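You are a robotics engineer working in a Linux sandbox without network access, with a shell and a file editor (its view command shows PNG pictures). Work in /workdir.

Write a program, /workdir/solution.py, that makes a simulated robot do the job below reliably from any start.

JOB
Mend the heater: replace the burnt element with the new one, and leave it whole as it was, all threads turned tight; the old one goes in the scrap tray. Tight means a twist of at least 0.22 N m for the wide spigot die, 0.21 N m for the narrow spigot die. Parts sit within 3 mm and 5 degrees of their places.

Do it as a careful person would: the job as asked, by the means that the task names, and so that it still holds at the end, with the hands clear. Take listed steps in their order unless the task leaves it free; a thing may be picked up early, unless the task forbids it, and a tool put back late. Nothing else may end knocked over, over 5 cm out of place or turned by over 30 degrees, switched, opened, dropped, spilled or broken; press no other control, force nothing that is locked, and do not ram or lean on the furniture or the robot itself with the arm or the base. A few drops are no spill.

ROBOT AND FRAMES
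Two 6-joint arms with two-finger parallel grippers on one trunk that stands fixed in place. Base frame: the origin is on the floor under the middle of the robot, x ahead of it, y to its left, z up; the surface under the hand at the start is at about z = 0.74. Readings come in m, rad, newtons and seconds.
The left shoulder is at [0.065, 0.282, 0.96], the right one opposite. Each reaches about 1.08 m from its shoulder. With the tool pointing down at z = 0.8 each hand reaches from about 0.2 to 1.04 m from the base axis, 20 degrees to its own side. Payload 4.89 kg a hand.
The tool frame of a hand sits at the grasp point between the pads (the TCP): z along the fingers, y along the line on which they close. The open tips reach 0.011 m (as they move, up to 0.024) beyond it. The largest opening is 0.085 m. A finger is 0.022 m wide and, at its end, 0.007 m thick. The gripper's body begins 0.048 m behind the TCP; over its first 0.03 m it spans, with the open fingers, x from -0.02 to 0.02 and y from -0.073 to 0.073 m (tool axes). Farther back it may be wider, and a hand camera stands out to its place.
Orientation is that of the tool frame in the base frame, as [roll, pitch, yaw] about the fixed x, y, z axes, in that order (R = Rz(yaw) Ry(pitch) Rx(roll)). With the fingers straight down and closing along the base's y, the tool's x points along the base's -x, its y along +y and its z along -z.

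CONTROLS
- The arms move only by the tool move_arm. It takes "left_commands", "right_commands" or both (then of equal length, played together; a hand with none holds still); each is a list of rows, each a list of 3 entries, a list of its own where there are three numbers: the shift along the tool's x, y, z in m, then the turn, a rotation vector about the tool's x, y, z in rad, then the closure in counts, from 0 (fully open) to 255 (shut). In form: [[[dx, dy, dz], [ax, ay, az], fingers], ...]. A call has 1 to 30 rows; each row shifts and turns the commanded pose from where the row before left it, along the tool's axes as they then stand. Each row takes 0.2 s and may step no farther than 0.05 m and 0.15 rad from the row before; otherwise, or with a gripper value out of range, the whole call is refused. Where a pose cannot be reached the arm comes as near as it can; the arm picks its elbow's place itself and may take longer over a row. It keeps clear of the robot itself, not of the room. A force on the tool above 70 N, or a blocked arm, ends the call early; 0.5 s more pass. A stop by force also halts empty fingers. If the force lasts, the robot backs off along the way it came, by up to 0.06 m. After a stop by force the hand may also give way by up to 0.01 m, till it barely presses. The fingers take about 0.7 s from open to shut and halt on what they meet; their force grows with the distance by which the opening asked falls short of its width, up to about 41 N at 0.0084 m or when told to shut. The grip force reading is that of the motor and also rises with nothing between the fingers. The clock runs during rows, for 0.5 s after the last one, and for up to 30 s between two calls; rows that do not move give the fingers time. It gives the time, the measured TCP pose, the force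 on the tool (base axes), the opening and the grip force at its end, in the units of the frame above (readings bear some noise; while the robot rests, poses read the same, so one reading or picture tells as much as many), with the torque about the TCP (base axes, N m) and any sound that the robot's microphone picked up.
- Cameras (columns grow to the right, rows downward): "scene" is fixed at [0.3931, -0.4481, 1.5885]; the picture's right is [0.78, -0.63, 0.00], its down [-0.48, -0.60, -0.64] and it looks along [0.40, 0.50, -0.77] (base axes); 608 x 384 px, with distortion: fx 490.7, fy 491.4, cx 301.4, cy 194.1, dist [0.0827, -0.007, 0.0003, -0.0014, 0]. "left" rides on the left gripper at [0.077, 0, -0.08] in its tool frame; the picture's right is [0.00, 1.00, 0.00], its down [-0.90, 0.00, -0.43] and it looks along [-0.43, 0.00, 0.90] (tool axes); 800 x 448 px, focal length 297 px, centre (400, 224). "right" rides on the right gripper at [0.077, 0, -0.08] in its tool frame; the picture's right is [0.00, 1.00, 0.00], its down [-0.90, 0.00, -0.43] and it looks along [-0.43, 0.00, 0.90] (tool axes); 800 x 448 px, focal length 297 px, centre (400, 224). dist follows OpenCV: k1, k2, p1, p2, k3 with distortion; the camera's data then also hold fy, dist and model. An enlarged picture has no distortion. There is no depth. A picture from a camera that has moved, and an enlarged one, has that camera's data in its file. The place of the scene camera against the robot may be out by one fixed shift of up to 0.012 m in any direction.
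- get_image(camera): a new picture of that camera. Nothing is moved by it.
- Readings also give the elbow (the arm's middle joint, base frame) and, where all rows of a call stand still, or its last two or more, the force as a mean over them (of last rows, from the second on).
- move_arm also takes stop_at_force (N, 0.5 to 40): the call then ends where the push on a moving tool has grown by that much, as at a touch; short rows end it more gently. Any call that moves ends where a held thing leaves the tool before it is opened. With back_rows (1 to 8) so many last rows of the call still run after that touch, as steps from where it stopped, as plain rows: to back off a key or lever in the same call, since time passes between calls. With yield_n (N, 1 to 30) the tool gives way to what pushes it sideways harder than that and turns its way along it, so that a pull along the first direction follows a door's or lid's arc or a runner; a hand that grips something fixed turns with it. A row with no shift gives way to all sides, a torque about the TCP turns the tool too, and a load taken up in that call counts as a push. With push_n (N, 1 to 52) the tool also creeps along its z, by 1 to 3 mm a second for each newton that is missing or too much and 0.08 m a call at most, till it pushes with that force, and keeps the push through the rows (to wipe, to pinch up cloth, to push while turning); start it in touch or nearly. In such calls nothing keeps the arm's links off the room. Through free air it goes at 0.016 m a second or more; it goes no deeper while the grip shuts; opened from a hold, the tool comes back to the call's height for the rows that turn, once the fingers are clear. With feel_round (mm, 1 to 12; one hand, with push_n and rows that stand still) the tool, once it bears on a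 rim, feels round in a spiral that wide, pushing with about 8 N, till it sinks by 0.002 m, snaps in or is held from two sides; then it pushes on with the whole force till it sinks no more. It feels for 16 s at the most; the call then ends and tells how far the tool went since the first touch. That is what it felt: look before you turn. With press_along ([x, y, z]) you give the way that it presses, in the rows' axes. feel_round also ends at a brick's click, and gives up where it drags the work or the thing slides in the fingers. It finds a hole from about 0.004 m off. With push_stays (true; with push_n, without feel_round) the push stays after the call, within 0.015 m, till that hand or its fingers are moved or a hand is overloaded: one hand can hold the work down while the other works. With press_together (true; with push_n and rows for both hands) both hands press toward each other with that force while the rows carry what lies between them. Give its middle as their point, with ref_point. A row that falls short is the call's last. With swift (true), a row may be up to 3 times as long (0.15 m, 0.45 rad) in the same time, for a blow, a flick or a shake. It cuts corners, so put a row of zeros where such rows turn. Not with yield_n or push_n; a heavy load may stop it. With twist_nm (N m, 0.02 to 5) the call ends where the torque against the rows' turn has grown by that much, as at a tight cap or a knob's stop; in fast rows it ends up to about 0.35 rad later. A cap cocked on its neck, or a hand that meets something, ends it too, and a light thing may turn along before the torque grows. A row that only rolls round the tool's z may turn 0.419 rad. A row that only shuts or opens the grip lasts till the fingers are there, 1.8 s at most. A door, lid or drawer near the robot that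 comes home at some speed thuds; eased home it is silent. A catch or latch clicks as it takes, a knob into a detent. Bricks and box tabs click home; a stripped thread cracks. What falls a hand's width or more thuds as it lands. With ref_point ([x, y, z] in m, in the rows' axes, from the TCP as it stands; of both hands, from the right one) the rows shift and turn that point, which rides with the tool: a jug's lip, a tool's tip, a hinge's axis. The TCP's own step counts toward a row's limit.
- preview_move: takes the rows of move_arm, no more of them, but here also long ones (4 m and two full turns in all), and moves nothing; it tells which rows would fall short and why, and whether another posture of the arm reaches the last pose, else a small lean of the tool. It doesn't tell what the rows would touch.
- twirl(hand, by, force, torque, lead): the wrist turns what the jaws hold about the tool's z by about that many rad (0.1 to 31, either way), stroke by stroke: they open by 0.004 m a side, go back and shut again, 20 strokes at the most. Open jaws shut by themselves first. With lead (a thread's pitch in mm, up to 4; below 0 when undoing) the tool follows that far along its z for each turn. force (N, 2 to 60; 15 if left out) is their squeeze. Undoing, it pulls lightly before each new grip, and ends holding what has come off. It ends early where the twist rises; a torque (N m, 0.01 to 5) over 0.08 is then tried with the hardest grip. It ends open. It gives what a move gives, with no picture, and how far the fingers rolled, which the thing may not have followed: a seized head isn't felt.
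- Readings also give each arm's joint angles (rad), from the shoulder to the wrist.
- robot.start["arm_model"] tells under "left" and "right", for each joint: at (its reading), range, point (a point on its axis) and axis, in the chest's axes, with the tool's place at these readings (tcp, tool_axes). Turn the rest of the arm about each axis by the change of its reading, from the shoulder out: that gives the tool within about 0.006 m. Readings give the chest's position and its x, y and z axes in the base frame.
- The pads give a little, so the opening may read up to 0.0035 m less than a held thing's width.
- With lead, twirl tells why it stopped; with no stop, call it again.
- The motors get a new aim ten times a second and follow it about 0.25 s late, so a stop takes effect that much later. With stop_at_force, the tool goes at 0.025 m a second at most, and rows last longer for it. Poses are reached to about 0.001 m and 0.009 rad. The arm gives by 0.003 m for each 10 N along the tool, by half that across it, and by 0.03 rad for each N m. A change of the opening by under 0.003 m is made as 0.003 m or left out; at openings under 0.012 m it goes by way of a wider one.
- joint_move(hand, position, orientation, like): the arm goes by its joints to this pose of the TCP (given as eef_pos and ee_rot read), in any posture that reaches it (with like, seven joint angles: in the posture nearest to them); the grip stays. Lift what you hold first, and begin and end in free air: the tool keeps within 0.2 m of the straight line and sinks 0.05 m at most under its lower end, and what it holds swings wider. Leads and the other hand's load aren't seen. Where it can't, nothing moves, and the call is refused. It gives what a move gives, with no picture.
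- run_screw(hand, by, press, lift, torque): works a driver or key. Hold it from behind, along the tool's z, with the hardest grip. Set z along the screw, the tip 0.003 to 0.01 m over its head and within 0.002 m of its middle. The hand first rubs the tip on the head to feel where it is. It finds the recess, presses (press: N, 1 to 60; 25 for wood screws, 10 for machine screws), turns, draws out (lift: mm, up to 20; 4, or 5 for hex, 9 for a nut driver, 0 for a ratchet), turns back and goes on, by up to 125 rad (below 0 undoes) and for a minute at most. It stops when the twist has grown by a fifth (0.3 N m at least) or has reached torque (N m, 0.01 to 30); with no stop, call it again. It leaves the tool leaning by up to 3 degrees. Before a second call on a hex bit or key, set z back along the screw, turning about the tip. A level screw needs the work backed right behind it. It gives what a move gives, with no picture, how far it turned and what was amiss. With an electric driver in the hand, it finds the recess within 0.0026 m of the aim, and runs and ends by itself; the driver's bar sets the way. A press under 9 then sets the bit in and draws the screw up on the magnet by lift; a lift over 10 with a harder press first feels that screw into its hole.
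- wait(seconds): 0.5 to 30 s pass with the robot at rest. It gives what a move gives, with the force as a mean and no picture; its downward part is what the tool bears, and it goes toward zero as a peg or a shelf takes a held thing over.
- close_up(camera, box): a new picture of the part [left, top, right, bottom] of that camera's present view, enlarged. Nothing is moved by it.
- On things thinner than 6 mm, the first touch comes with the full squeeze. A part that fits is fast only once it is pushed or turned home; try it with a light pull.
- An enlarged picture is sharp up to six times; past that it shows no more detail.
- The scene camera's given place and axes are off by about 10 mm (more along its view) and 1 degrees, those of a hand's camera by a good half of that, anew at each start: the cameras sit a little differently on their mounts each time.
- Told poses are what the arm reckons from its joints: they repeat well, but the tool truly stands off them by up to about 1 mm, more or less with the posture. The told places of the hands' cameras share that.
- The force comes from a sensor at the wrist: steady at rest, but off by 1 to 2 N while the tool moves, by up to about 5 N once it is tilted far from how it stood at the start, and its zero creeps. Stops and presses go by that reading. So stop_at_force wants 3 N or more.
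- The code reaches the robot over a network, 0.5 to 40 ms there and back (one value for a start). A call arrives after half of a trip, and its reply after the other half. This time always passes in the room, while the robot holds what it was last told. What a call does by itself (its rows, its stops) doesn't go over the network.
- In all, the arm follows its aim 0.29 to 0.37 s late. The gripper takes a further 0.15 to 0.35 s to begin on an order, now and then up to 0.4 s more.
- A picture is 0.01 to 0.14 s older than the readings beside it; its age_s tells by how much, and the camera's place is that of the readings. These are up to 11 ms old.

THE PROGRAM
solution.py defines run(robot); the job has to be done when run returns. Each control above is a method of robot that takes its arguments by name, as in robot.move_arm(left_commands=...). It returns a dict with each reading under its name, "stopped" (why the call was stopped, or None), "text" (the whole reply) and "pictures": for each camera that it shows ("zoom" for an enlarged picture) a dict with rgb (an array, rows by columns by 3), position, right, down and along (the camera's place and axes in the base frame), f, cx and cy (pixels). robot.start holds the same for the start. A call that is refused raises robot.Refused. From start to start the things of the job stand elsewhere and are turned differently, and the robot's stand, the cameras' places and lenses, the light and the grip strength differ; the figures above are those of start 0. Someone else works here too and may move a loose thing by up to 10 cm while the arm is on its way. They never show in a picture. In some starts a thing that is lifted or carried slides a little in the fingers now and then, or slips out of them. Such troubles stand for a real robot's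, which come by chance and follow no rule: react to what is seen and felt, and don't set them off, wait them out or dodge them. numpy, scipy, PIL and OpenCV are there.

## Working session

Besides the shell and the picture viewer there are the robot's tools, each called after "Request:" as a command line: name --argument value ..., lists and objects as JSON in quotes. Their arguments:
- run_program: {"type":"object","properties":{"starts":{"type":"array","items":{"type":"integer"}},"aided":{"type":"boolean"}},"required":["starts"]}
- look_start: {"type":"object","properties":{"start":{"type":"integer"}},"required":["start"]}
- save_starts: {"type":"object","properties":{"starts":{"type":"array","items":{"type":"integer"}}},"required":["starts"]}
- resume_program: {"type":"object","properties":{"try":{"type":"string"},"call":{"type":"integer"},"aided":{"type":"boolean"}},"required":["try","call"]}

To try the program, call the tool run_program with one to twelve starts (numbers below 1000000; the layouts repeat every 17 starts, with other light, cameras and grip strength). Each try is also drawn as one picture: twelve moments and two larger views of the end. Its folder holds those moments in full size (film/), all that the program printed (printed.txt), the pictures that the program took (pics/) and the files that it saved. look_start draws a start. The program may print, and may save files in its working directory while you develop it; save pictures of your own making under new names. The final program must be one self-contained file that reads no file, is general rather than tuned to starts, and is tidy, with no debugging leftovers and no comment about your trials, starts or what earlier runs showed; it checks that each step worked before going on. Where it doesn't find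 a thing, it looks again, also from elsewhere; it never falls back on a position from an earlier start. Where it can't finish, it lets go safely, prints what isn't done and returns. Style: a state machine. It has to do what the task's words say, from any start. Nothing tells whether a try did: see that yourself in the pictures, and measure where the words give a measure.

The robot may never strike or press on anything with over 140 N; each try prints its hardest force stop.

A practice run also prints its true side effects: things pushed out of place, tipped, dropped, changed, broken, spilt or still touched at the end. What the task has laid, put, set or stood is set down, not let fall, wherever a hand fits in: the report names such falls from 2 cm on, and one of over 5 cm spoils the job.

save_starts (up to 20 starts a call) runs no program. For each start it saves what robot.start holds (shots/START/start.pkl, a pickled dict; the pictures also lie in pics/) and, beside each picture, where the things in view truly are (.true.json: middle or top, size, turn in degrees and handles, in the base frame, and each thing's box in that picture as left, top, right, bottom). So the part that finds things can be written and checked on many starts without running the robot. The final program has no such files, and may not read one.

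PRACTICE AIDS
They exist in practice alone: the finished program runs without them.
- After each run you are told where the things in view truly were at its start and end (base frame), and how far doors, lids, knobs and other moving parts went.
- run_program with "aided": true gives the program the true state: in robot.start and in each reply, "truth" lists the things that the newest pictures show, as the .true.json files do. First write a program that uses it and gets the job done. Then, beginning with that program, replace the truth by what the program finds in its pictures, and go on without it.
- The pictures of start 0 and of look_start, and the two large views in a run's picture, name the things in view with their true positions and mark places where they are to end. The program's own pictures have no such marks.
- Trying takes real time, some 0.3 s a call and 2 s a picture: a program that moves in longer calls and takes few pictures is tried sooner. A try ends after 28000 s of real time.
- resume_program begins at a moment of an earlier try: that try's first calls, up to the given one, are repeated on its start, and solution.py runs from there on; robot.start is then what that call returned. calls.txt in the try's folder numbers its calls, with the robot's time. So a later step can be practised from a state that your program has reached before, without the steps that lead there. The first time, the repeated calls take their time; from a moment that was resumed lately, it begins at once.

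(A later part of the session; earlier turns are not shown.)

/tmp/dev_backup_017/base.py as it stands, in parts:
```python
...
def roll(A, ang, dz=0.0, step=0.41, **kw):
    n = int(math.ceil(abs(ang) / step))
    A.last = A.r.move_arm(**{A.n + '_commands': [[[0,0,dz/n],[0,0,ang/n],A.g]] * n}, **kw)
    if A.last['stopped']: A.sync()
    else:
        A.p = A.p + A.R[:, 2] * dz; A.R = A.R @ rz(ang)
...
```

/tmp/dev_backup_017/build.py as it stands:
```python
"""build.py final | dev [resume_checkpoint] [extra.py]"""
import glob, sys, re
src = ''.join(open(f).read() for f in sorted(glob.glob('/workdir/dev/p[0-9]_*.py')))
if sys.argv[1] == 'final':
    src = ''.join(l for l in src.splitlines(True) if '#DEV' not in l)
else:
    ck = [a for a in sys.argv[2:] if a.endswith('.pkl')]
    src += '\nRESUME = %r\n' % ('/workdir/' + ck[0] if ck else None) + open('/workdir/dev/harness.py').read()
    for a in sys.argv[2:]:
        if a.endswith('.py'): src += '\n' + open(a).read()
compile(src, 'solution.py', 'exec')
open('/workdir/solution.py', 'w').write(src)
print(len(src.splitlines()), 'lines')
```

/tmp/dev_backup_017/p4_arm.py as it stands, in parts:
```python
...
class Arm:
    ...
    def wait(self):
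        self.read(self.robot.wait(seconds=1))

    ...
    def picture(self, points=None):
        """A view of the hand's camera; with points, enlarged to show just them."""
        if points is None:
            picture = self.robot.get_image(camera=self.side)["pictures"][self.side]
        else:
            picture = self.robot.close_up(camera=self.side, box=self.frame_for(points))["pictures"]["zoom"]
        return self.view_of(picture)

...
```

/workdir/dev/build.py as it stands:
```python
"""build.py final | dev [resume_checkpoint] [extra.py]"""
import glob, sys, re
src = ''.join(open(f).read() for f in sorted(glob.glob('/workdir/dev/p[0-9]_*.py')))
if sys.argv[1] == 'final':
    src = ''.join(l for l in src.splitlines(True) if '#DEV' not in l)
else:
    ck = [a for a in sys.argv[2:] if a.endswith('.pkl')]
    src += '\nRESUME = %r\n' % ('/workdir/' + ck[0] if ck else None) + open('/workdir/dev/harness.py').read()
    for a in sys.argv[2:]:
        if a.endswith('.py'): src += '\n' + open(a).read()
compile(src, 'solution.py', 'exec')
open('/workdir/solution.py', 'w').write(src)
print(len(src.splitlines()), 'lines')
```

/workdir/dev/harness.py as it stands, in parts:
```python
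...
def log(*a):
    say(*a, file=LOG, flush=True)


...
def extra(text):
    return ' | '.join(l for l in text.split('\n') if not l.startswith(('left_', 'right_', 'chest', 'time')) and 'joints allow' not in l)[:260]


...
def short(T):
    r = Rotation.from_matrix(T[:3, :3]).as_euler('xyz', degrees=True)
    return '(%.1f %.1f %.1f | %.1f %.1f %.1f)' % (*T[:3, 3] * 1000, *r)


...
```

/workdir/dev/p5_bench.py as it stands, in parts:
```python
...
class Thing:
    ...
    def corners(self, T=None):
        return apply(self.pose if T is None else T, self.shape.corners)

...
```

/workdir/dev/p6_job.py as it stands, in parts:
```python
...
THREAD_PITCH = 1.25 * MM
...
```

Request:
run_program --starts '[200,201,202,203,204,205,206,207,208,209,210,211]' --aided true

```text
start 200: the program ran to its end; ended at 1136 s after 637 calls; force stops 0; side effects: rw wide is still touched; picture: runs/019_start200/film.png
truly, at the start (base frame, m): element middle [0.775, -0.26, 0.76], turned -95.0 degrees; flat plate half middle [0.684, -0.037, 0.799], turned -90.0 degrees; perforated heat shield middle [0.684, -0.128, 0.799], turned -90.0 degrees; wide spigot die middle [0.684, -0.06, 0.819], turned -90.0 degrees; narrow spigot die middle [0.684, 0.006, 0.819], turned -90.0 degrees; burnt element middle [0.684, -0.053, 0.796], turned -90.0 degrees; scrap top [0.599, -0.303, 0.754], turned -90.0 degrees; scrap tray middle [0.599, -0.303, 0.762], turned -90.0 degrees; grooved plate half middle [0.684, -0.059, 0.797], turned -90.0 degrees; rework kit board middle [0.694, -0.058, 0.765], turned -90.0 degrees
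truly, at the end (base frame, m): element middle [0.775, -0.26, 0.76], turned -95.0 degrees; flat plate half middle [0.684, -0.038, 0.799], turned -89.0 degrees; perforated heat shield middle [0.686, -0.129, 0.799], turned -89.0 degrees; wide spigot die middle [0.684, -0.061, 0.819], turned -167.0 degrees; narrow spigot die middle [0.624, 0.075, 0.765], turned -175.0 degrees; burnt element middle [0.684, -0.053, 0.796], turned -89.0 degrees; scrap top [0.599, -0.304, 0.754], turned -90.0 degrees; grooved plate half middle [0.684, -0.06, 0.797], turned -89.0 degrees; rework kit board middle [0.694, -0.058, 0.765], turned -90.0 degrees; scrap tray middle [0.599, -0.304, 0.762], turned -90.0 degrees; rework kit leaflet middle [0.975, -0.055, 0.873], turned -91.0 degrees
[129] UNSCREW: the wide die does not turn
[217] UNSCREW: the wide die does not come off its thread
[296] UNSCREW: the wide die does not turn
[380] UNSCREW: the wide die does not come off its thread
[468] UNSCREW: the wide die does not come off its thread
[554] UNSCREW: the wide die does not come off its thread
[637] UNSCREW: the wide die does not come off its thread
[637] done: calls 637 sim 1135.5 real 2336

start 201: the program ran to its end; ended at 823 s after 426 calls; force stops 0; side effects: none; picture: runs/019_start201/film.png
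truly, at the start (base frame, m): element middle [0.908, -0.249, 0.76], turned 164.0 degrees; flat plate half middle [0.734, 0.063, 0.799], turned -90.0 degrees; perforated heat shield middle [0.734, -0.028, 0.799], turned -90.0 degrees; wide spigot die middle [0.734, 0.04, 0.819], turned -90.0 degrees; narrow spigot die middle [0.734, 0.106, 0.819], turned -90.0 degrees; burnt element middle [0.734, 0.047, 0.796], turned -90.0 degrees; scrap top [0.639, 0.058, 0.754], turned 98.0 degrees; grooved plate half middle [0.734, 0.041, 0.797], turned -90.0 degrees; scrap tray middle [0.639, 0.058, 0.762], turned 98.0 degrees; rework kit board middle [0.744, 0.042, 0.765], turned -90.0 degrees
truly, at the end (base frame, m): element middle [0.908, -0.249, 0.76], turned 164.0 degrees; flat plate half middle [0.734, 0.063, 0.799], turned -90.0 degrees; perforated heat shield middle [0.735, -0.028, 0.799], turned -90.0 degrees; wide spigot die middle [0.734, 0.04, 0.819], turned -90.0 degrees; narrow spigot die middle [0.737, 0.216, 0.766], turned 151.0 degrees; burnt element middle [0.734, 0.048, 0.796], turned -90.0 degrees; scrap top [0.639, 0.058, 0.754], turned 98.0 degrees; grooved plate half middle [0.734, 0.041, 0.797], turned -90.0 degrees; rework kit board middle [0.744, 0.042, 0.765], turned -90.0 degrees; scrap tray middle [0.639, 0.058, 0.762], turned 98.0 degrees; rework kit leaflet middle [1.026, 0.031, 0.873], turned -91.0 degrees
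[116] SET_DOWN: the narrow die has slipped out of the fingers
[154] SET_DOWN: the narrow die has slipped out of the fingers
[192] SET_DOWN: the narrow die has slipped out of the fingers
[326] SET_DOWN: the narrow die has slipped out of the fingers
[426] SET_DOWN: the narrow die has slipped out of the fingers
[426] done: calls 426 sim 823.1 real 1394

start 202: the program ran to its end; ended at 1324 s after 767 calls; force stops 0; side effects: none; picture: runs/019_start202/film.png
truly, at the start (base frame, m): element middle [0.701, -0.262, 0.76], turned 78.0 degrees; flat plate half middle [0.634, 0.013, 0.799], turned -90.0 degrees; perforated heat shield middle [0.634, -0.078, 0.799], turned -90.0 degrees; wide spigot die middle [0.634, -0.01, 0.819], turned -90.0 degrees; narrow spigot die middle [0.634, 0.056, 0.819], turned -90.0 degrees; burnt element middle [0.634, -0.002, 0.796], turned -90.0 degrees; scrap top [0.549, -0.253, 0.754], turned -90.0 degrees; grooved plate half middle [0.634, -0.009, 0.797], turned -90.0 degrees; scrap tray middle [0.549, -0.253, 0.762], turned -90.0 degrees; rework kit board middle [0.644, -0.008, 0.765], turned -90.0 degrees; rework kit leaflet middle [0.914, -0.008, 0.873], turned -90.0 degrees
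truly, at the end (base frame, m): element middle [0.634, -0.002, 0.796], turned -90.0 degrees; flat plate half middle [0.633, 0.013, 0.799], turned -90.0 degrees; perforated heat shield middle [0.56, -0.074, 0.761], turned -83.0 degrees; wide spigot die middle [0.529, 0.035, 0.765], turned -173.0 degrees; narrow spigot die middle [0.574, 0.126, 0.765], turned -174.0 degrees; burnt element middle [0.551, -0.252, 0.764], turned -90.0 degrees; scrap top [0.549, -0.253, 0.754], turned -90.0 degrees; grooved plate half middle [0.634, -0.008, 0.797], turned -90.0 degrees; rework kit board middle [0.644, -0.008, 0.765], turned -90.0 degrees; scrap tray middle [0.549, -0.253, 0.762], turned -90.0 degrees; rework kit leaflet middle [0.914, -0.008, 0.873], turned -90.0 degrees
[313] VERIFY: the new element does not sit on its seat
[356] SET_DOWN: the new element has slipped out of the fingers
[434] SEAT: the new element has slipped out of the fingers
[447] AIM: the new element cannot be taken as planned
[556] SEAT: the flat plate does not go onto its seat
[633] SEAT: the heat shield has slipped out of the fingers
[646] AIM: the heat shield cannot be taken as planned
[668] AIM: the heat shield cannot be taken as planned
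[687] TAKE: the fingers have not got the heat shield
[696] AIM: the heat shield cannot be taken as planned
[714] TAKE: the fingers have not got the heat shield
[732] TAKE: the fingers have not got the heat shield
[740] AIM: the heat shield cannot be taken as planned
[759] TAKE: the fingers have not got the heat shield
[763] AIM: the right hand cannot get a view
[767] AIM: the right hand cannot get a view
[767] done: calls 767 sim 1324.3 real 2774

start 203: the program ran to its end; ended at 1319 s after 606 calls; force stops 0; side effects: none; picture: runs/019_start203/film.png
truly, at the start (base frame, m): element middle [0.727, -0.271, 0.76], turned -110.0 degrees; flat plate half middle [0.684, -0.037, 0.799], turned -90.0 degrees; perforated heat shield middle [0.684, -0.128, 0.799], turned -90.0 degrees; wide spigot die middle [0.684, -0.06, 0.819], turned -90.0 degrees; narrow spigot die middle [0.684, 0.006, 0.819], turned -90.0 degrees; scrap top [0.599, -0.303, 0.754], turned -90.0 degrees; scrap tray middle [0.599, -0.303, 0.762], turned -90.0 degrees; grooved plate half middle [0.684, -0.059, 0.797], turned -90.0 degrees; rework kit board middle [0.694, -0.058, 0.765], turned -90.0 degrees
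truly, at the end (base frame, m): element middle [0.727, -0.271, 0.76], turned -110.0 degrees; flat plate half middle [0.684, -0.037, 0.799], turned -89.0 degrees; perforated heat shield middle [0.686, -0.128, 0.799], turned -89.0 degrees; wide spigot die middle [0.684, -0.06, 0.819], turned -89.0 degrees; narrow spigot die middle [0.642, 0.161, 0.766], turned 153.0 degrees; scrap top [0.599, -0.303, 0.754], turned -90.0 degrees; grooved plate half middle [0.684, -0.059, 0.797], turned -89.0 degrees; rework kit board middle [0.694, -0.058, 0.765], turned -90.0 degrees; scrap tray middle [0.599, -0.303, 0.762], turned -90.0 degrees; rework kit leaflet middle [0.977, -0.047, 0.873], turned -89.0 degrees
[108] SET_DOWN: the narrow die has slipped out of the fingers
solution.py:1158: UserWarning: Gimbal lock detected. Setting third angle to zero since it is not possible to uniquely determine all angles.
  note_fit(views, thing, guess, spread, fit)  #DEV
[174] TAKE_STOCK: the narrow die is not to be found
[355] SET_DOWN: the narrow die has slipped out of the fingers
[391] SET_DOWN: the narrow die has slipped out of the fingers
[538] AIM: the narrow die cannot be taken as planned
[563] SET_DOWN: the narrow die has slipped out of the fingers
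[606] SET_DOWN: the narrow die has slipped out of the fingers
[606] done: calls 606 sim 1318.7 real 2161

start 204: the program ran to its end; ended at 1182 s after 774 calls; force stops 0; side effects: none; picture: runs/019_start204/film.png
truly, at the start (base frame, m): element middle [0.848, -0.273, 0.76], turned 107.0 degrees; flat plate half middle [0.784, 0.063, 0.799], turned -90.0 degrees; perforated heat shield middle [0.784, -0.028, 0.799], turned -90.0 degrees; wide spigot die middle [0.784, 0.04, 0.819], turned -90.0 degrees; narrow spigot die middle [0.784, 0.106, 0.819], turned -90.0 degrees; burnt element middle [0.784, 0.047, 0.796], turned -90.0 degrees; scrap top [0.699, -0.203, 0.754], turned -90.0 degrees; scrap tray middle [0.699, -0.203, 0.762], turned -90.0 degrees; grooved plate half middle [0.784, 0.041, 0.797], turned -90.0 degrees
truly, at the end (base frame, m): element middle [0.784, 0.047, 0.796], turned -91.0 degrees; flat plate half middle [0.784, 0.063, 0.799], turned -91.0 degrees; perforated heat shield middle [0.782, -0.028, 0.799], turned -91.0 degrees; wide spigot die middle [0.784, 0.04, 0.819], turned -116.0 degrees; narrow spigot die middle [0.785, 0.106, 0.819], turned -104.0 degrees; burnt element middle [0.699, -0.202, 0.764], turned -90.0 degrees; scrap top [0.699, -0.203, 0.754], turned -90.0 degrees; scrap tray middle [0.699, -0.203, 0.762], turned -90.0 degrees
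[106] SET_DOWN: the narrow die has slipped out of the fingers
[427] SEAT: the wide die has slipped out of the fingers
[459] SEAT: the wide die has slipped out of the fingers
[477] TAKE: the wide die is not before the fingers
[509] SET_DOWN: the wide die has slipped out of the fingers
[553] SET_DOWN: the wide die has slipped out of the fingers
[569] AIM: the wide die cannot be taken as planned
[774] The heater is mended.
[774] done: calls 774 sim 1181.8 real 2166

start 205: the program ran to its end; ended at 613 s after 398 calls; force stops 0; side effects: none; picture: runs/019_start205/film.png
truly, at the start (base frame, m): element middle [0.747, -0.241, 0.76], turned 87.0 degrees; flat plate half middle [0.684, 0.063, 0.799], turned -90.0 degrees; perforated heat shield middle [0.684, -0.028, 0.799], turned -90.0 degrees; wide spigot die middle [0.684, 0.04, 0.819], turned -90.0 degrees; narrow spigot die middle [0.684, 0.106, 0.819], turned -90.0 degrees; burnt element middle [0.684, 0.048, 0.796], turned -90.0 degrees; scrap top [0.599, -0.203, 0.754], turned -90.0 degrees; scrap tray middle [0.599, -0.203, 0.762], turned -90.0 degrees; grooved plate half middle [0.684, 0.041, 0.797], turned -90.0 degrees; rework kit board middle [0.694, 0.042, 0.765], turned -90.0 degrees
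truly, at the end (base frame, m): element middle [0.747, -0.241, 0.76], turned 87.0 degrees; flat plate half middle [0.577, 0.302, 0.755], turned -89.0 degrees; perforated heat shield middle [0.58, -0.034, 0.761], turned -90.0 degrees; wide spigot die middle [0.58, 0.085, 0.765], turned -175.0 degrees; narrow spigot die middle [0.624, 0.176, 0.765], turned -37.0 degrees; burnt element middle [0.567, -0.022, 0.783], turned -4.0 degrees; scrap top [0.599, -0.203, 0.754], turned -90.0 degrees; grooved plate half middle [0.684, 0.042, 0.797], turned -89.0 degrees; rework kit board middle [0.694, 0.042, 0.765], turned -90.0 degrees; scrap tray middle [0.599, -0.203, 0.762], turned -90.0 degrees; rework kit leaflet middle [0.977, 0.079, 0.873], turned -89.0 degrees
[106] SET_DOWN: the narrow die has slipped out of the fingers
[307] SET_DOWN: the burnt element has slipped out of the fingers
[326] TAKE: the fingers have met something on their way to the heat shield
[334] AIM: the heat shield cannot be taken as planned
[348] TAKE: the fingers have met something on their way to the heat shield
[356] AIM: the heat shield cannot be taken as planned
[370] TAKE: the fingers have met something on their way to the heat shield
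[384] TAKE: the fingers have met something on their way to the heat shield
[398] TAKE: the fingers have met something on their way to the heat shield
[398] done: calls 398 sim 612.7 real 1077

start 206: the program ran to its end; ended at 1075 s after 728 calls; force stops 0; side effects: none; picture: runs/019_start206/film.png
truly, at the start (base frame, m): element middle [0.84, -0.266, 0.757], turned 126.0 degrees; flat plate half middle [0.634, 0.063, 0.799], turned -90.0 degrees; perforated heat shield middle [0.634, -0.028, 0.799], turned -90.0 degrees; wide spigot die middle [0.634, 0.04, 0.819], turned -90.0 degrees; narrow spigot die middle [0.634, 0.106, 0.819], turned -90.0 degrees; burnt element middle [0.634, 0.047, 0.796], turned -90.0 degrees; scrap top [0.549, -0.203, 0.754], turned -90.0 degrees; grooved plate half middle [0.634, 0.041, 0.797], turned -90.0 degrees; scrap tray middle [0.549, -0.203, 0.762], turned -90.0 degrees; rework kit board middle [0.644, 0.042, 0.765], turned -90.0 degrees; rework kit leaflet middle [0.925, 0.044, 0.873], turned -88.0 degrees
truly, at the end (base frame, m): element middle [0.634, 0.048, 0.796], turned -91.0 degrees; flat plate half middle [0.634, 0.063, 0.799], turned -91.0 degrees; perforated heat shield middle [0.632, -0.028, 0.799], turned -91.0 degrees; wide spigot die middle [0.634, 0.04, 0.819], turned -152.0 degrees; narrow spigot die middle [0.635, 0.106, 0.819], turned -178.0 degrees; burnt element middle [0.55, -0.201, 0.764], turned -90.0 degrees; scrap top [0.549, -0.203, 0.754], turned -90.0 degrees; scrap tray middle [0.549, -0.203, 0.762], turned -90.0 degrees; grooved plate half middle [0.634, 0.041, 0.797], turned -91.0 degrees; rework kit board middle [0.644, 0.042, 0.765], turned -90.0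 degrees
[110] SET_DOWN: the narrow die has slipped out of the fingers
[344] SEAT: the flat plate has slipped out of the fingers
[386] SEAT: the heat shield has slipped out of the fingers
[464] SEAT: the wide die has slipped out of the fingers
[496] SEAT: the wide die has slipped out of the fingers
[728] The heater is mended.
[728] done: calls 728 sim 1075.4 real 2049

start 207: the program ran to its end; ended at 493 s after 309 calls; force stops 0; side effects: none; picture: runs/019_start207/film.png
truly, at the start (base frame, m): element middle [0.794, -0.267, 0.76], turned 70.0 degrees; flat plate half middle [0.684, 0.063, 0.799], turned -90.0 degrees; perforated heat shield middle [0.684, -0.028, 0.799], turned -90.0 degrees; wide spigot die middle [0.684, 0.04, 0.819], turned -90.0 degrees; narrow spigot die middle [0.684, 0.106, 0.819], turned -90.0 degrees; burnt element middle [0.684, 0.048, 0.796], turned -90.0 degrees; scrap top [0.599, -0.203, 0.754], turned -90.0 degrees; scrap tray middle [0.599, -0.203, 0.762], turned -90.0 degrees; grooved plate half middle [0.684, 0.041, 0.797], turned -90.0 degrees; rework kit board middle [0.694, 0.042, 0.765], turned -90.0 degrees
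truly, at the end (base frame, m): element middle [0.794, -0.267, 0.76], turned 70.0 degrees; flat plate half middle [0.684, 0.064, 0.799], turned -90.0 degrees; perforated heat shield middle [0.606, -0.007, 0.761], turned -122.0 degrees; wide spigot die middle [0.579, 0.085, 0.765], turned -174.0 degrees; narrow spigot die middle [0.624, 0.174, 0.765], turned -175.0 degrees; burnt element middle [0.684, 0.048, 0.796], turned -90.0 degrees; scrap top [0.599, -0.203, 0.754], turned -90.0 degrees; grooved plate half middle [0.684, 0.042, 0.797], turned -90.0 degrees; rework kit board middle [0.694, 0.042, 0.765], turned -90.0 degrees; scrap tray middle [0.599, -0.203, 0.762], turned -90.0 degrees; rework kit leaflet middle [0.972, 0.069, 0.873], turned -89.0 degrees
[210] SET_DOWN: the heat shield has slipped out of the fingers
[223] AIM: the heat shield is not where it was
[240] AIM: the heat shield is not where it was
[258] AIM: the heat shield is not where it was
[286] TAKE: the fingers have not got the heat shield
[294] AIM: the heat shield is not where it was
[309] AIM: the heat shield is not where it was
[309] done: calls 309 sim 492.7 real 894

start 208: the program ran to its end; ended at 2201 s after 554 calls; force stops 0; side effects: none; picture: runs/019_start208/film.png
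truly, at the start (base frame, m): element middle [0.883, -0.26, 0.76], turned 36.0 degrees; flat plate half middle [0.734, 0.063, 0.799], turned -90.0 degrees; perforated heat shield middle [0.734, -0.028, 0.799], turned -90.0 degrees; wide spigot die middle [0.734, 0.04, 0.819], turned -90.0 degrees; narrow spigot die middle [0.734, 0.106, 0.819], turned -90.0 degrees; burnt element middle [0.734, 0.048, 0.796], turned -90.0 degrees; scrap top [0.649, -0.203, 0.754], turned -90.0 degrees; grooved plate half middle [0.734, 0.041, 0.797], turned -90.0 degrees; scrap tray middle [0.649, -0.203, 0.762], turned -90.0 degrees; rework kit board middle [0.744, 0.042, 0.765], turned -90.0 degrees
truly, at the end (base frame, m): element middle [0.883, -0.26, 0.76], turned 36.0 degrees; flat plate half middle [0.675, 0.138, 0.755], turned -105.0 degrees; perforated heat shield middle [0.624, -0.034, 0.761], turned -88.0 degrees; wide spigot die middle [0.609, 0.093, 0.765], turned -172.0 degrees; narrow spigot die middle [0.634, 0.189, 0.765], turned -169.0 degrees; burnt element middle [0.734, 0.048, 0.796], turned -90.0 degrees; scrap top [0.649, -0.203, 0.754], turned -90.0 degrees; grooved plate half middle [0.734, 0.042, 0.797], turned -90.0 degrees; rework kit leaflet middle [1.022, 0.068, 0.873], turned -88.0 degrees; rework kit board middle [0.744, 0.042, 0.765], turned -90.0 degrees; scrap tray middle [0.649, -0.203, 0.762], turned -90.0 degrees
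[213] SET_DOWN: the heat shield has slipped out of the fingers
[240] SET_DOWN: the flat plate has slipped out of the fingers
[306] TAKE_STOCK: the flat plate is not to be found
[367] TAKE_STOCK: the flat plate is not to be found
[432] TAKE_STOCK: the flat plate is not to be found
[493] TAKE_STOCK: the flat plate is not to be found
[554] TAKE_STOCK: the flat plate is not to be found
[554] done: calls 554 sim 2200.6 real 4568

start 209: the program ran to its end; ended at 1302 s after 853 calls; force stops 0; side effects: none; picture: runs/019_start209/film.png
truly, at the start (base frame, m): element middle [0.77, -0.255, 0.76], turned 62.0 degrees; flat plate half middle [0.734, 0.063, 0.799], turned -90.0 degrees; perforated heat shield middle [0.734, -0.028, 0.799], turned -90.0 degrees; wide spigot die middle [0.734, 0.04, 0.819], turned -90.0 degrees; narrow spigot die middle [0.734, 0.106, 0.819], turned -90.0 degrees; burnt element middle [0.734, 0.047, 0.796], turned -90.0 degrees; scrap top [0.649, -0.203, 0.754], turned -90.0 degrees; grooved plate half middle [0.734, 0.041, 0.797], turned -90.0 degrees; scrap tray middle [0.649, -0.203, 0.762], turned -90.0 degrees; rework kit board middle [0.744, 0.042, 0.765], turned -90.0 degrees
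truly, at the end (base frame, m): element middle [0.734, 0.047, 0.796], turned -91.0 degrees; flat plate half middle [0.735, 0.062, 0.799], turned -91.0 degrees; perforated heat shield middle [0.732, -0.028, 0.799], turned -91.0 degrees; wide spigot die middle [0.734, 0.04, 0.819], turned 164.0 degrees; narrow spigot die middle [0.735, 0.106, 0.819], turned 176.0 degrees; burnt element middle [0.65, -0.201, 0.764], turned -90.0 degrees; scrap top [0.649, -0.203, 0.754], turned -90.0 degrees; scrap tray middle [0.649, -0.203, 0.762], turned -90.0 degrees
[227] SET_DOWN: the flat plate has slipped out of the fingers
[257] SET_DOWN: the flat plate has slipped out of the fingers
[272] AIM: the wide die is not where it was
[366] SET_DOWN: the wide die has slipped out of the fingers
[481] SEAT: the new element has slipped out of the fingers
[514] SEAT: the new element has slipped out of the fingers
[614] SEAT: the heat shield has slipped out of the fingers
[853] The heater is mended.
[853] done: calls 853 sim 1301.6 real 2313

start 210: the program ran to its end; ended at 1187 s after 716 calls; force stops 0; side effects: none; picture: runs/019_start210/film.png
truly, at the start (base frame, m): element middle [0.87, -0.224, 0.76], turned -179.0 degrees; flat plate half middle [0.684, 0.063, 0.799], turned -90.0 degrees; perforated heat shield middle [0.684, -0.028, 0.799], turned -90.0 degrees; wide spigot die middle [0.684, 0.04, 0.819], turned -90.0 degrees; narrow spigot die middle [0.684, 0.106, 0.819], turned -90.0 degrees; burnt element middle [0.684, 0.047, 0.796], turned -90.0 degrees; scrap top [0.697, -0.215, 0.754], turned -108.0 degrees; scrap tray middle [0.697, -0.215, 0.762], turned -108.0 degrees; grooved plate half middle [0.684, 0.041, 0.797], turned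 -90.0 degrees; rework kit board middle [0.694, 0.042, 0.765], turned -90.0 degrees
truly, at the end (base frame, m): element middle [0.684, 0.047, 0.796], turned -91.0 degrees; flat plate half middle [0.683, 0.063, 0.799], turned -90.0 degrees; perforated heat shield middle [0.683, -0.028, 0.799], turned -90.0 degrees; wide spigot die middle [0.684, 0.04, 0.819], turned 176.0 degrees; narrow spigot die middle [0.685, 0.106, 0.819], turned 176.0 degrees; burnt element middle [0.697, -0.215, 0.764], turned -109.0 degrees; scrap top [0.697, -0.215, 0.754], turned -108.0 degrees; scrap tray middle [0.697, -0.215, 0.762], turned -108.0 degrees; grooved plate half middle [0.684, 0.041, 0.797], turned -91.0 degrees
[236] SET_DOWN: the flat plate has slipped out of the fingers
[333] LIFT: the new element has slipped out of the fingers
[366] SEAT: the new element has slipped out of the fingers
[405] SEAT: the new element does not go onto its seat
[716] The heater is mended.
[716] done: calls 716 sim 1187.0 real 2481

start 211: the program ran to its end; ended at 550 s after 337 calls; force stops 0; side effects: none; picture: runs/019_start211/film.png
truly, at the start (base frame, m): element middle [0.787, -0.269, 0.76], turned 53.0 degrees; flat plate half middle [0.684, 0.063, 0.799], turned -90.0 degrees; perforated heat shield middle [0.684, -0.028, 0.799], turned -90.0 degrees; wide spigot die middle [0.684, 0.04, 0.819], turned -90.0 degrees; narrow spigot die middle [0.684, 0.106, 0.819], turned -90.0 degrees; burnt element middle [0.684, 0.048, 0.796], turned -90.0 degrees; scrap top [0.599, -0.203, 0.754], turned -90.0 degrees; scrap tray middle [0.599, -0.203, 0.762], turned -90.0 degrees; grooved plate half middle [0.684, 0.041, 0.797], turned -90.0 degrees
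truly, at the end (base frame, m): element middle [0.787, -0.269, 0.76], turned 53.0 degrees; flat plate half middle [0.684, 0.064, 0.799], turned -90.0 degrees; perforated heat shield middle [0.576, -0.002, 0.761], turned -70.0 degrees; wide spigot die middle [0.58, 0.086, 0.765], turned -176.0 degrees; narrow spigot die middle [0.624, 0.175, 0.765], turned -174.0 degrees; burnt element middle [0.685, 0.048, 0.796], turned -89.0 degrees; scrap top [0.599, -0.203, 0.754], turned -90.0 degrees; grooved plate half middle [0.685, 0.042, 0.797], turned -89.0 degrees; rework kit board middle [0.694, 0.042, 0.765], turned -90.0 degrees; scrap tray middle [0.599, -0.203, 0.762], turned -90.0 degrees; rework kit leaflet middle [0.98, 0.013, 0.873], turned -89.0 degrees
[207] LIFT: the heat shield cannot be made out in the fingers
[262] SET_DOWN: the heat shield has slipped out of the fingers
[275] AIM: the heat shield is not where it was
[290] AIM: the heat shield is not where it was
[306] AIM: the heat shield is not where it was
[321] AIM: the heat shield is not where it was
[337] AIM: the heat shield is not where it was
[337] done: calls 337 sim 549.9 real 1152
```

```bash
cd /workdir && cat dev/lg.py; grep -n -v "fit p" runs/019_start200/log.txt | sed -n 1,110p | cut -c1-260
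```

```text
"""lg.py run from to [minq]  - log between calls"""
import sys, re
run, a, b = sys.argv[1], int(sys.argv[2]), int(sys.argv[3]); minq = float(sys.argv[4]) if len(sys.argv) > 4 else 0.3
on = False
for l in open('/workdir/runs/%s/log.txt' % run):
    m = re.match(r'\[(\d+) ', l)
    if m: on = a <= int(m[1]) <= b
    m = re.search(r' q(\d\.\d\d) ', l)
    if on and not (m and float(m[1]) < minq): print(re.sub(r' +', ' ', l.rstrip())[:230])
1:[0 t0 r0] SURVEY None None right
2:      truth element [0.775, -0.26, 0.76] -95.0 0 [0.748, 0.772]
3:      truth flat plate half [0.684, -0.037, 0.799] -90.0 0 [0.794, 0.804]
4:      truth perforated heat shield [0.684, -0.128, 0.799] -90.0 0 [0.787, 0.81]
5:      truth wide spigot die [0.684, -0.06, 0.819] -90.0 0 [0.804, 0.834]
6:      truth narrow spigot die [0.684, 0.006, 0.819] -90.0 0 [0.804, 0.834]
7:      truth burnt element [0.684, -0.053, 0.796] -90.0 0 [0.784, 0.808]
8:      truth scrap tray [0.599, -0.303, 0.762] -90.0 0 [0.75, 0.775]
9:      truth grooved plate half [0.684, -0.059, 0.797] -90.0 0 [0.78, 0.814]
10:      truth rework kit board [0.694, -0.058, 0.765] -90.0 0 [0.74, 0.789]
17:      truth bolt tub [0.674, 0.644, 0.755] -90.0 0 [0.74, 0.771]
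18:      truth rework kit leaflet [0.975, -0.055, 0.873] -91.0 0 [0.74, 1.005]
20:[4 t10 r21] CALIBRATE None None right
40:      calibrated left q0.75 (684.0 -60.2 780.2 | 0.0 0.0 90.1) [-2.5  7.8  0.3 -4.2 -0.7 -2.1]
41:        view 3 q0.85 [0.13 0.02 0.15]
42:        view 4 q0.73 [-0.05 -0.01  0.09]
43:        view 5 q0.68 [ 0.1  -0.02 -0.03]
44:        view 6 q0.72 [-0.12  0.08  0.34]
45:        view 7 q0.78 [ 0.03 -0.08  0.55]
58:      calibrated right q0.75 (684.3 -60.3 780.3 | 0.0 0.0 90.2) [-0.9  2.4 -7.8  1.3  6.2  4.4]
59:        view 8 q0.83 [-0.    0.08  0.27]
60:        view 9 q0.70 [-0.07 -0.   -0.11]
61:        view 10 q0.69 [ 0.2  -0.01 -0.62]
62:        view 11 q0.75 [-0.2  -0.04  0.37]
63:        view 12 q0.78 [ 0.13  0.01 -0.2 ]
64:[44 t94 r164] FIND_LEAFLET None None right
66:[46 t97 r170] TAKE_STOCK None None right
83:[58 t110 r190] CHOOSE None None right
84:[58 t110 r191] PLAN narrow die MAT right
85:[58 t110 r192] AIM narrow die MAT left
87:[62 t118 r200] TAKE narrow die MAT left
88:[71 t130 r215] UNSCREW narrow die MAT left
89:      free? 0.3
90:[101 t188 r323] LIFT narrow die MAT left
91:      free? 0.3
92:      truth perforated heat shield [0.685, -0.128, 0.799] -90.0 0 [0.787, 0.81]
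93:      truth narrow spigot die [0.684, 0.006, 0.831] -29.0 0 [0.816, 0.846]
96:[104 t190 r329] SET_DOWN narrow die MAT left
97:      truth narrow spigot die [0.625, 0.074, 0.799] -175.0 0 [0.784, 0.814]
100:[112 t207 r356] VERIFY narrow die MAT left
101:      truth narrow spigot die [0.624, 0.075, 0.765] -175.0 0 [0.75, 0.78]
104:[116 t209 r362] TAKE_STOCK narrow die MAT left
105:[116 t209 r362] CHOOSE narrow die MAT left
106:[116 t209 r362] PLAN wide die MAT left
107:[116 t209 r363] AIM wide die MAT left
109:[119 t214 r369] TAKE wide die MAT left
110:[128 t226 r383] UNSCREW wide die MAT left
111:      !! call 129 stopped in row 5 (left hand): the held thing left the tool; the commanded pose is now the measured one
112:>>> UNSCREW: the wide die does not turn
113:[129 t227 r388] RECOVER wide die MAT left
114:[132 t232 r397] TAKE_STOCK wide die MAT left
115:[132 t232 r397] CHOOSE wide die MAT left
116:[132 t232 r397] PLAN wide die MAT left
117:[132 t232 r397] AIM wide die MAT left
118:      truth flat plate half [0.684, -0.038, 0.799] -89.0 0 [0.794, 0.804]
119:      truth perforated heat shield [0.686, -0.129, 0.799] -89.0 0 [0.787, 0.81]
120:      truth wide spigot die [0.684, -0.061, 0.819] -176.0 0 [0.804, 0.834]
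121:      truth burnt element [0.684, -0.053, 0.796] -89.0 0 [0.784, 0.808]
122:      truth grooved plate half [0.684, -0.06, 0.797] -89.0 0 [0.78, 0.814]
124:[135 t237 r403] TAKE wide die MAT left
125:[144 t248 r415] UNSCREW wide die MAT left
126:      free? 7.6
127:      free? 7.6
128:      free? 7.0
129:      free? 8.3
130:      free? 7.3
131:>>> UNSCREW: the wide die does not come off its thread
132:[217 t381 r718] RECOVER wide die MAT left
133:[220 t385 r728] TAKE_STOCK wide die MAT left
134:[220 t385 r728] CHOOSE wide die MAT left
135:[220 t385 r728] PLAN wide die MAT left
136:[220 t385 r729] AIM wide die MAT left
137:      truth wide spigot die [0.684, -0.061, 0.819] -175.0 0 [0.804, 0.834]
139:[224 t394 r740] TAKE wide die MAT left
140:[233 t406 r754] UNSCREW wide die MAT left
141:      free? 8.7
142:      free? 7.5
143:      free? 8.0
144:      !! call 296 stopped in row 15 (left hand): the held thing left the tool; the commanded pose is now the measured one
145:>>> UNSCREW: the wide die does not turn
146:[296 t525 r1029] RECOVER wide die MAT left
147:[298 t528 r1037] TAKE_STOCK wide die MAT left
148:[298 t528 r1037] CHOOSE wide die MAT left
149:[298 t528 r1037] PLAN wide die MAT left
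150:[298 t528 r1040] AIM wide die MAT left
151:      truth perforated heat shield [0.685, -0.129, 0.799] -89.0 0 [0.787, 0.81]
153:[301 t534 r1048] TAKE wide die MAT left
154:[310 t545 r1062] UNSCREW wide die MAT left
155:      free? 5.1
156:      free? 5.9
157:      free? 5.5
158:      free? 8.2
159:>>> UNSCREW: the wide die does not come off its thread
160:[380 t673 r1350] RECOVER wide die MAT left
161:[383 t677 r1360] TAKE_STOCK wide die MAT left
162:[383 t677 r1360] CHOOSE wide die MAT left
163:[383 t677 r1360] PLAN wide die MAT left
164:[383 t677 r1362] AIM wide die MAT left
165:      truth perforated heat shield [0.686, -0.128, 0.799] -89.0 0 [0.787, 0.81]
166:      truth wide spigot die [0.684, -0.06, 0.819] -173.0 0 [0.804, 0.834]
167:      truth grooved plate half [0.684, -0.059, 0.797] -89.0 0 [0.78, 0.814]
169:[386 t684 r1370] TAKE wide die MAT left
170:[395 t696 r1385] UNSCREW wide die MAT left
171:      free? 5.4
172:      free? 5.7
173:      free? 6.5
174:      free? 8.4
175:      free? 8.0
176:>>> UNSCREW: the wide die does not come off its thread
177:[468 t829 r1687] RECOVER wide die MAT left
```

```bash
cd /workdir && ls runs/019_start200 | head -20; sed -n 120,175p runs/019_start200/calls.txt | cut -c1-330
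```

```text
calls.txt
ck
film
film.png
fits.pkl
log.txt
pics
printed.txt
solution.py
v
120 216.1 s move_arm
121 217.0 s move_arm
122 217.9 s move_arm
123 218.8 s move_arm
124 221.3 s move_arm
125 222.2 s move_arm
126 223.1 s move_arm
127 224.0 s move_arm
128 226.0 s move_arm
129 227.4 s move_arm
130 229.0 s wait
131 230.3 s move_arm
132 231.6 s move_arm
133 233.7 s move_arm
134 237.1 s move_arm
135 237.1 s close_up
136 238.8 s move_arm
137 239.7 s move_arm
138 240.6 s move_arm
139 241.5 s move_arm
140 244.0 s move_arm
141 244.9 s move_arm
142 245.8 s move_arm
143 246.7 s move_arm
144 248.0 s move_arm
145 250.1 s move_arm
146 251.4 s move_arm
147 255.1 s move_arm
148 256.0 s move_arm
149 256.9 s move_arm
150 257.8 s move_arm
151 259.8 s move_arm
152 263.5 s move_arm
153 265.2 s move_arm
154 268.9 s move_arm
155 269.8 s move_arm
156 270.7 s move_arm
157 271.6 s move_arm
158 273.8 s move_arm
159 277.5 s move_arm
160 278.8 s move_arm
161 282.5 s move_arm
162 283.5 s move_arm
163 284.4 s move_arm
164 285.3 s move_arm
165 286.8 s move_arm
166 290.6 s move_arm
167 291.9 s move_arm
168 295.6 s move_arm
169 296.5 s move_arm
170 297.4 s move_arm
171 298.5 s move_arm
172 300.4 s move_arm
173 304.1 s move_arm
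174 305.4 s move_arm
175 306.7 s move_arm
```

View /workdir/runs/019_start200/film.png

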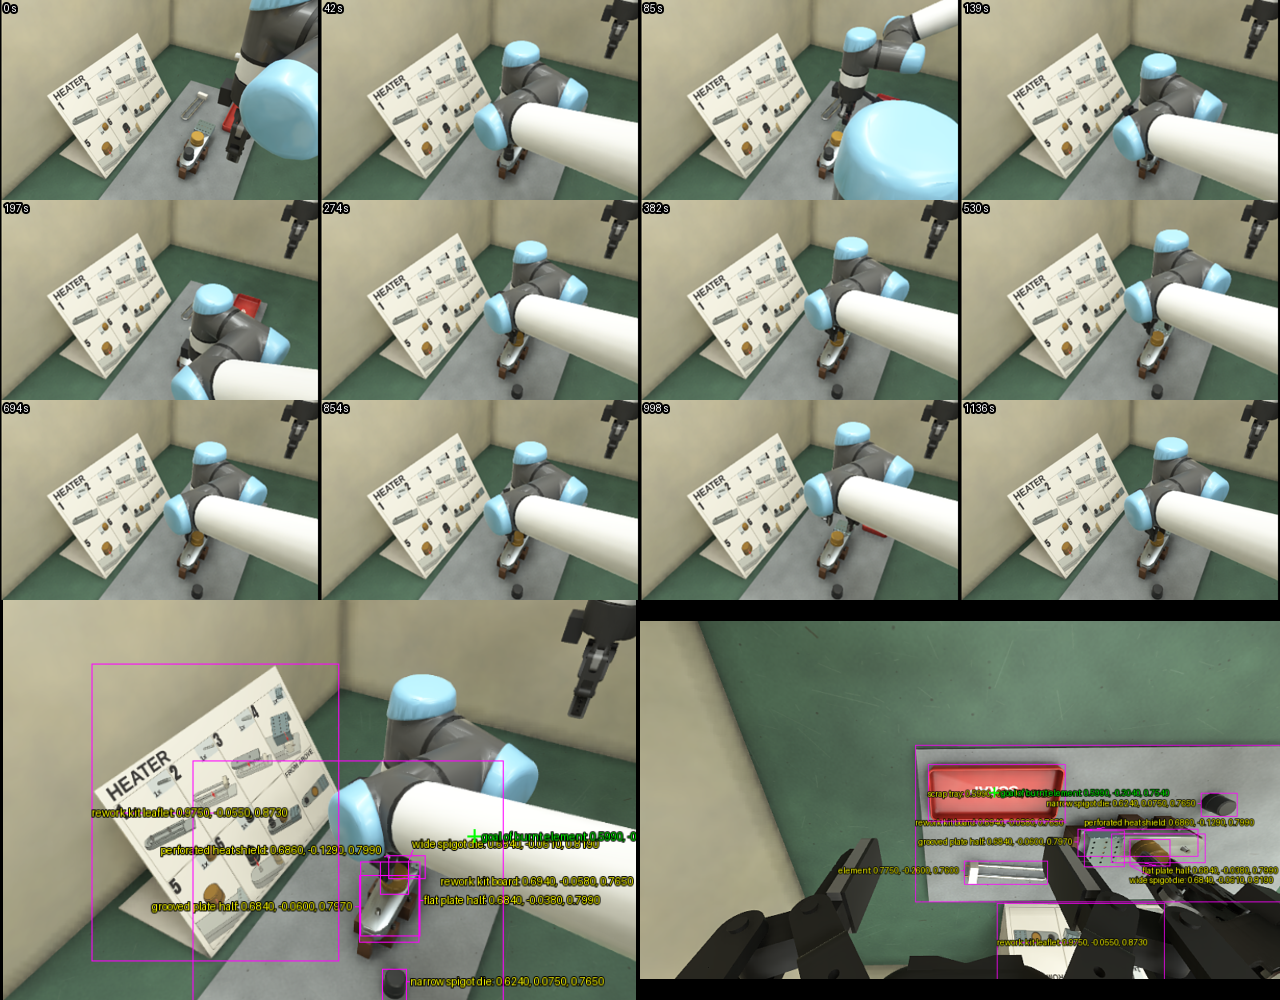

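```bash
cd /workdir; cat dev/x1.py | head -30; ls runs/019_start200/ck | sort -n | sed -n 1,30p | tr '\n' ' '
```

```text
def renew(job):
    old = job.bench; new = Bench(job.arms)
    for a, b in zip(old.parts + [old.tray, old.leaflet, old.heater], new.parts + [new.tray, new.leaflet, new.heater]):
        keep = {k: a.__dict__[k] for k in ('pose', 'mounted', 'fastened', 'finished', 'lost_at') if k in a.__dict__}
        a.__dict__.update(b.__dict__); a.__dict__.update(keep)
    for k, v in new.__dict__.items():
        if k not in old.__dict__ or k in ('grooved', 'fixture'): old.__dict__[k] = v
    old.update_heater()

def on_resume(job, state):
    renew(job)

def on_state(job, state):
    if state is State.VERIFY and job.part is job.bench.narrow and job.goal is Goal.HEATER:
        arm = job.arm
        arm.shift(-Z * 0.028); arm.roll(min(arm.room_to_roll(1) - 1.5, -0.01))
        zero = arm.torque[2]; arm.set_gap(0)
        for k in range(14):
            arm.roll(0.01); note('retighten', arm.wrist, arm.torque[2] - zero, arm.text)
            if arm.torque[2] - zero > 0.42: break
        arm.let_go(); zero = arm.torque[2]; arm.set_gap(0)
        for k in range(16):
            arm.roll(-0.01); note('undo', arm.wrist, arm.torque[2] - zero, arm.text)
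        arm.let_go(); zero = arm.torque[2]; arm.set_gap(0)
        for k in range(40):
            arm.roll(0.03); note('strip', arm.wrist, arm.torque[2] - zero, arm.text)
            if 'crack' in arm.text: break
        arm.let_go(); arm.shift(Z * 0.028)
0_SURVEY.pkl 4_CALIBRATE.pkl 44_FIND_LEAFLET.pkl 46_TAKE_STOCK.pkl 58_AIM.pkl 58_CHOOSE.pkl 58_PLAN.pkl 62_TAKE.pkl 71_UNSCREW.pkl 101_LIFT.pkl 104_SET_DOWN.pkl 112_VERIFY.pkl 116_AIM.pkl 116_CHOOSE.pkl 116_PLAN.pkl 116_TAKE_STOCK.pkl 119_TAKE.pkl 128_UNSCREW.pkl 129_RECOVER.pkl 132_AIM.pkl 132_CHOOSE.pkl 132_PLAN.pkl 132_TAKE_STOCK.pkl 135_TAKE.pkl 144_UNSCREW.pkl 217_RECOVER.pkl 220_AIM.pkl 220_CHOOSE.pkl 220_PLAN.pkl 220_TAKE_STOCK.pkl 
```

```bash
cd /workdir && cat > dev/x2.py <<'EOF'
_read = Arm.read
def read(self, reply):
    _read(self, reply)
    self.squeeze = reply[self.side + '_grasp_force']
Arm.read = read
def show(tag, arm):
    log(tag, 'wrist %.3f gap %.1f sq %s' % (arm.wrist, arm.gap * 1000, arm.squeeze), 'pos', (arm.position * 1000).round(1), 'F', arm.force, 'T', arm.torque, extra(arm.text))
def on_resume(job, state):
    arm = job.arm
    log('zero', job.zero, job.zero_twist, 'die', short(job.part.pose))
    arm.wait(); show('start', arm)
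    arm.picture(job.part.corners())
    for k in range(14):
        arm.roll(-0.03); show('slow', arm)
    arm.picture(job.part.corners())
    for k in range(10):
        arm.roll(-0.2, THREAD_PITCH); show('mid', arm)
    arm.picture(job.part.corners())
    for k in range(3):
        arm.roll(-0.8, THREAD_PITCH); show('fast', arm)
    arm.picture(job.part.corners())
    raise SystemExit
EOF
python3 dev/build.py dev runs/019_start200/ck/128_UNSCREW.pkl /workdir/dev/x2.py
```

```text
2173 lines
```

Request:
resume_program --try "019_start200" --call 128 --aided true

```text
start 200: the program ran to its end; ended at 253 s after 32 calls; force stops 0; side effects: rw wide is still touched; picture: runs/020_start200/film.png
truly, at the start (base frame, m): element middle [0.775, -0.26, 0.76], turned -95.0 degrees; flat plate half middle [0.684, -0.037, 0.799], turned -90.0 degrees; perforated heat shield middle [0.684, -0.128, 0.799], turned -90.0 degrees; wide spigot die middle [0.684, -0.06, 0.819], turned -90.0 degrees; narrow spigot die middle [0.684, 0.006, 0.819], turned -90.0 degrees; burnt element middle [0.684, -0.053, 0.796], turned -90.0 degrees; scrap top [0.599, -0.303, 0.754], turned -90.0 degrees; scrap tray middle [0.599, -0.303, 0.762], turned -90.0 degrees; grooved plate half middle [0.684, -0.059, 0.797], turned -90.0 degrees; rework kit board middle [0.694, -0.058, 0.765], turned -90.0 degrees
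truly, at the end (base frame, m): element middle [0.775, -0.26, 0.76], turned -95.0 degrees; flat plate half middle [0.684, -0.037, 0.799], turned -89.0 degrees; perforated heat shield middle [0.686, -0.128, 0.799], turned -89.0 degrees; wide spigot die middle [0.685, -0.06, 0.82], turned 58.0 degrees; narrow spigot die middle [0.624, 0.075, 0.765], turned -175.0 degrees; scrap top [0.599, -0.303, 0.754], turned -90.0 degrees; grooved plate half middle [0.685, -0.059, 0.797], turned -89.0 degrees; rework kit board middle [0.694, -0.058, 0.765], turned -90.0 degrees; scrap tray middle [0.599, -0.303, 0.762], turned -90.0 degrees; rework kit leaflet middle [0.975, -0.055, 0.873], turned -91.0 degrees
[160] done: calls 160 sim 252.7 real 381
```

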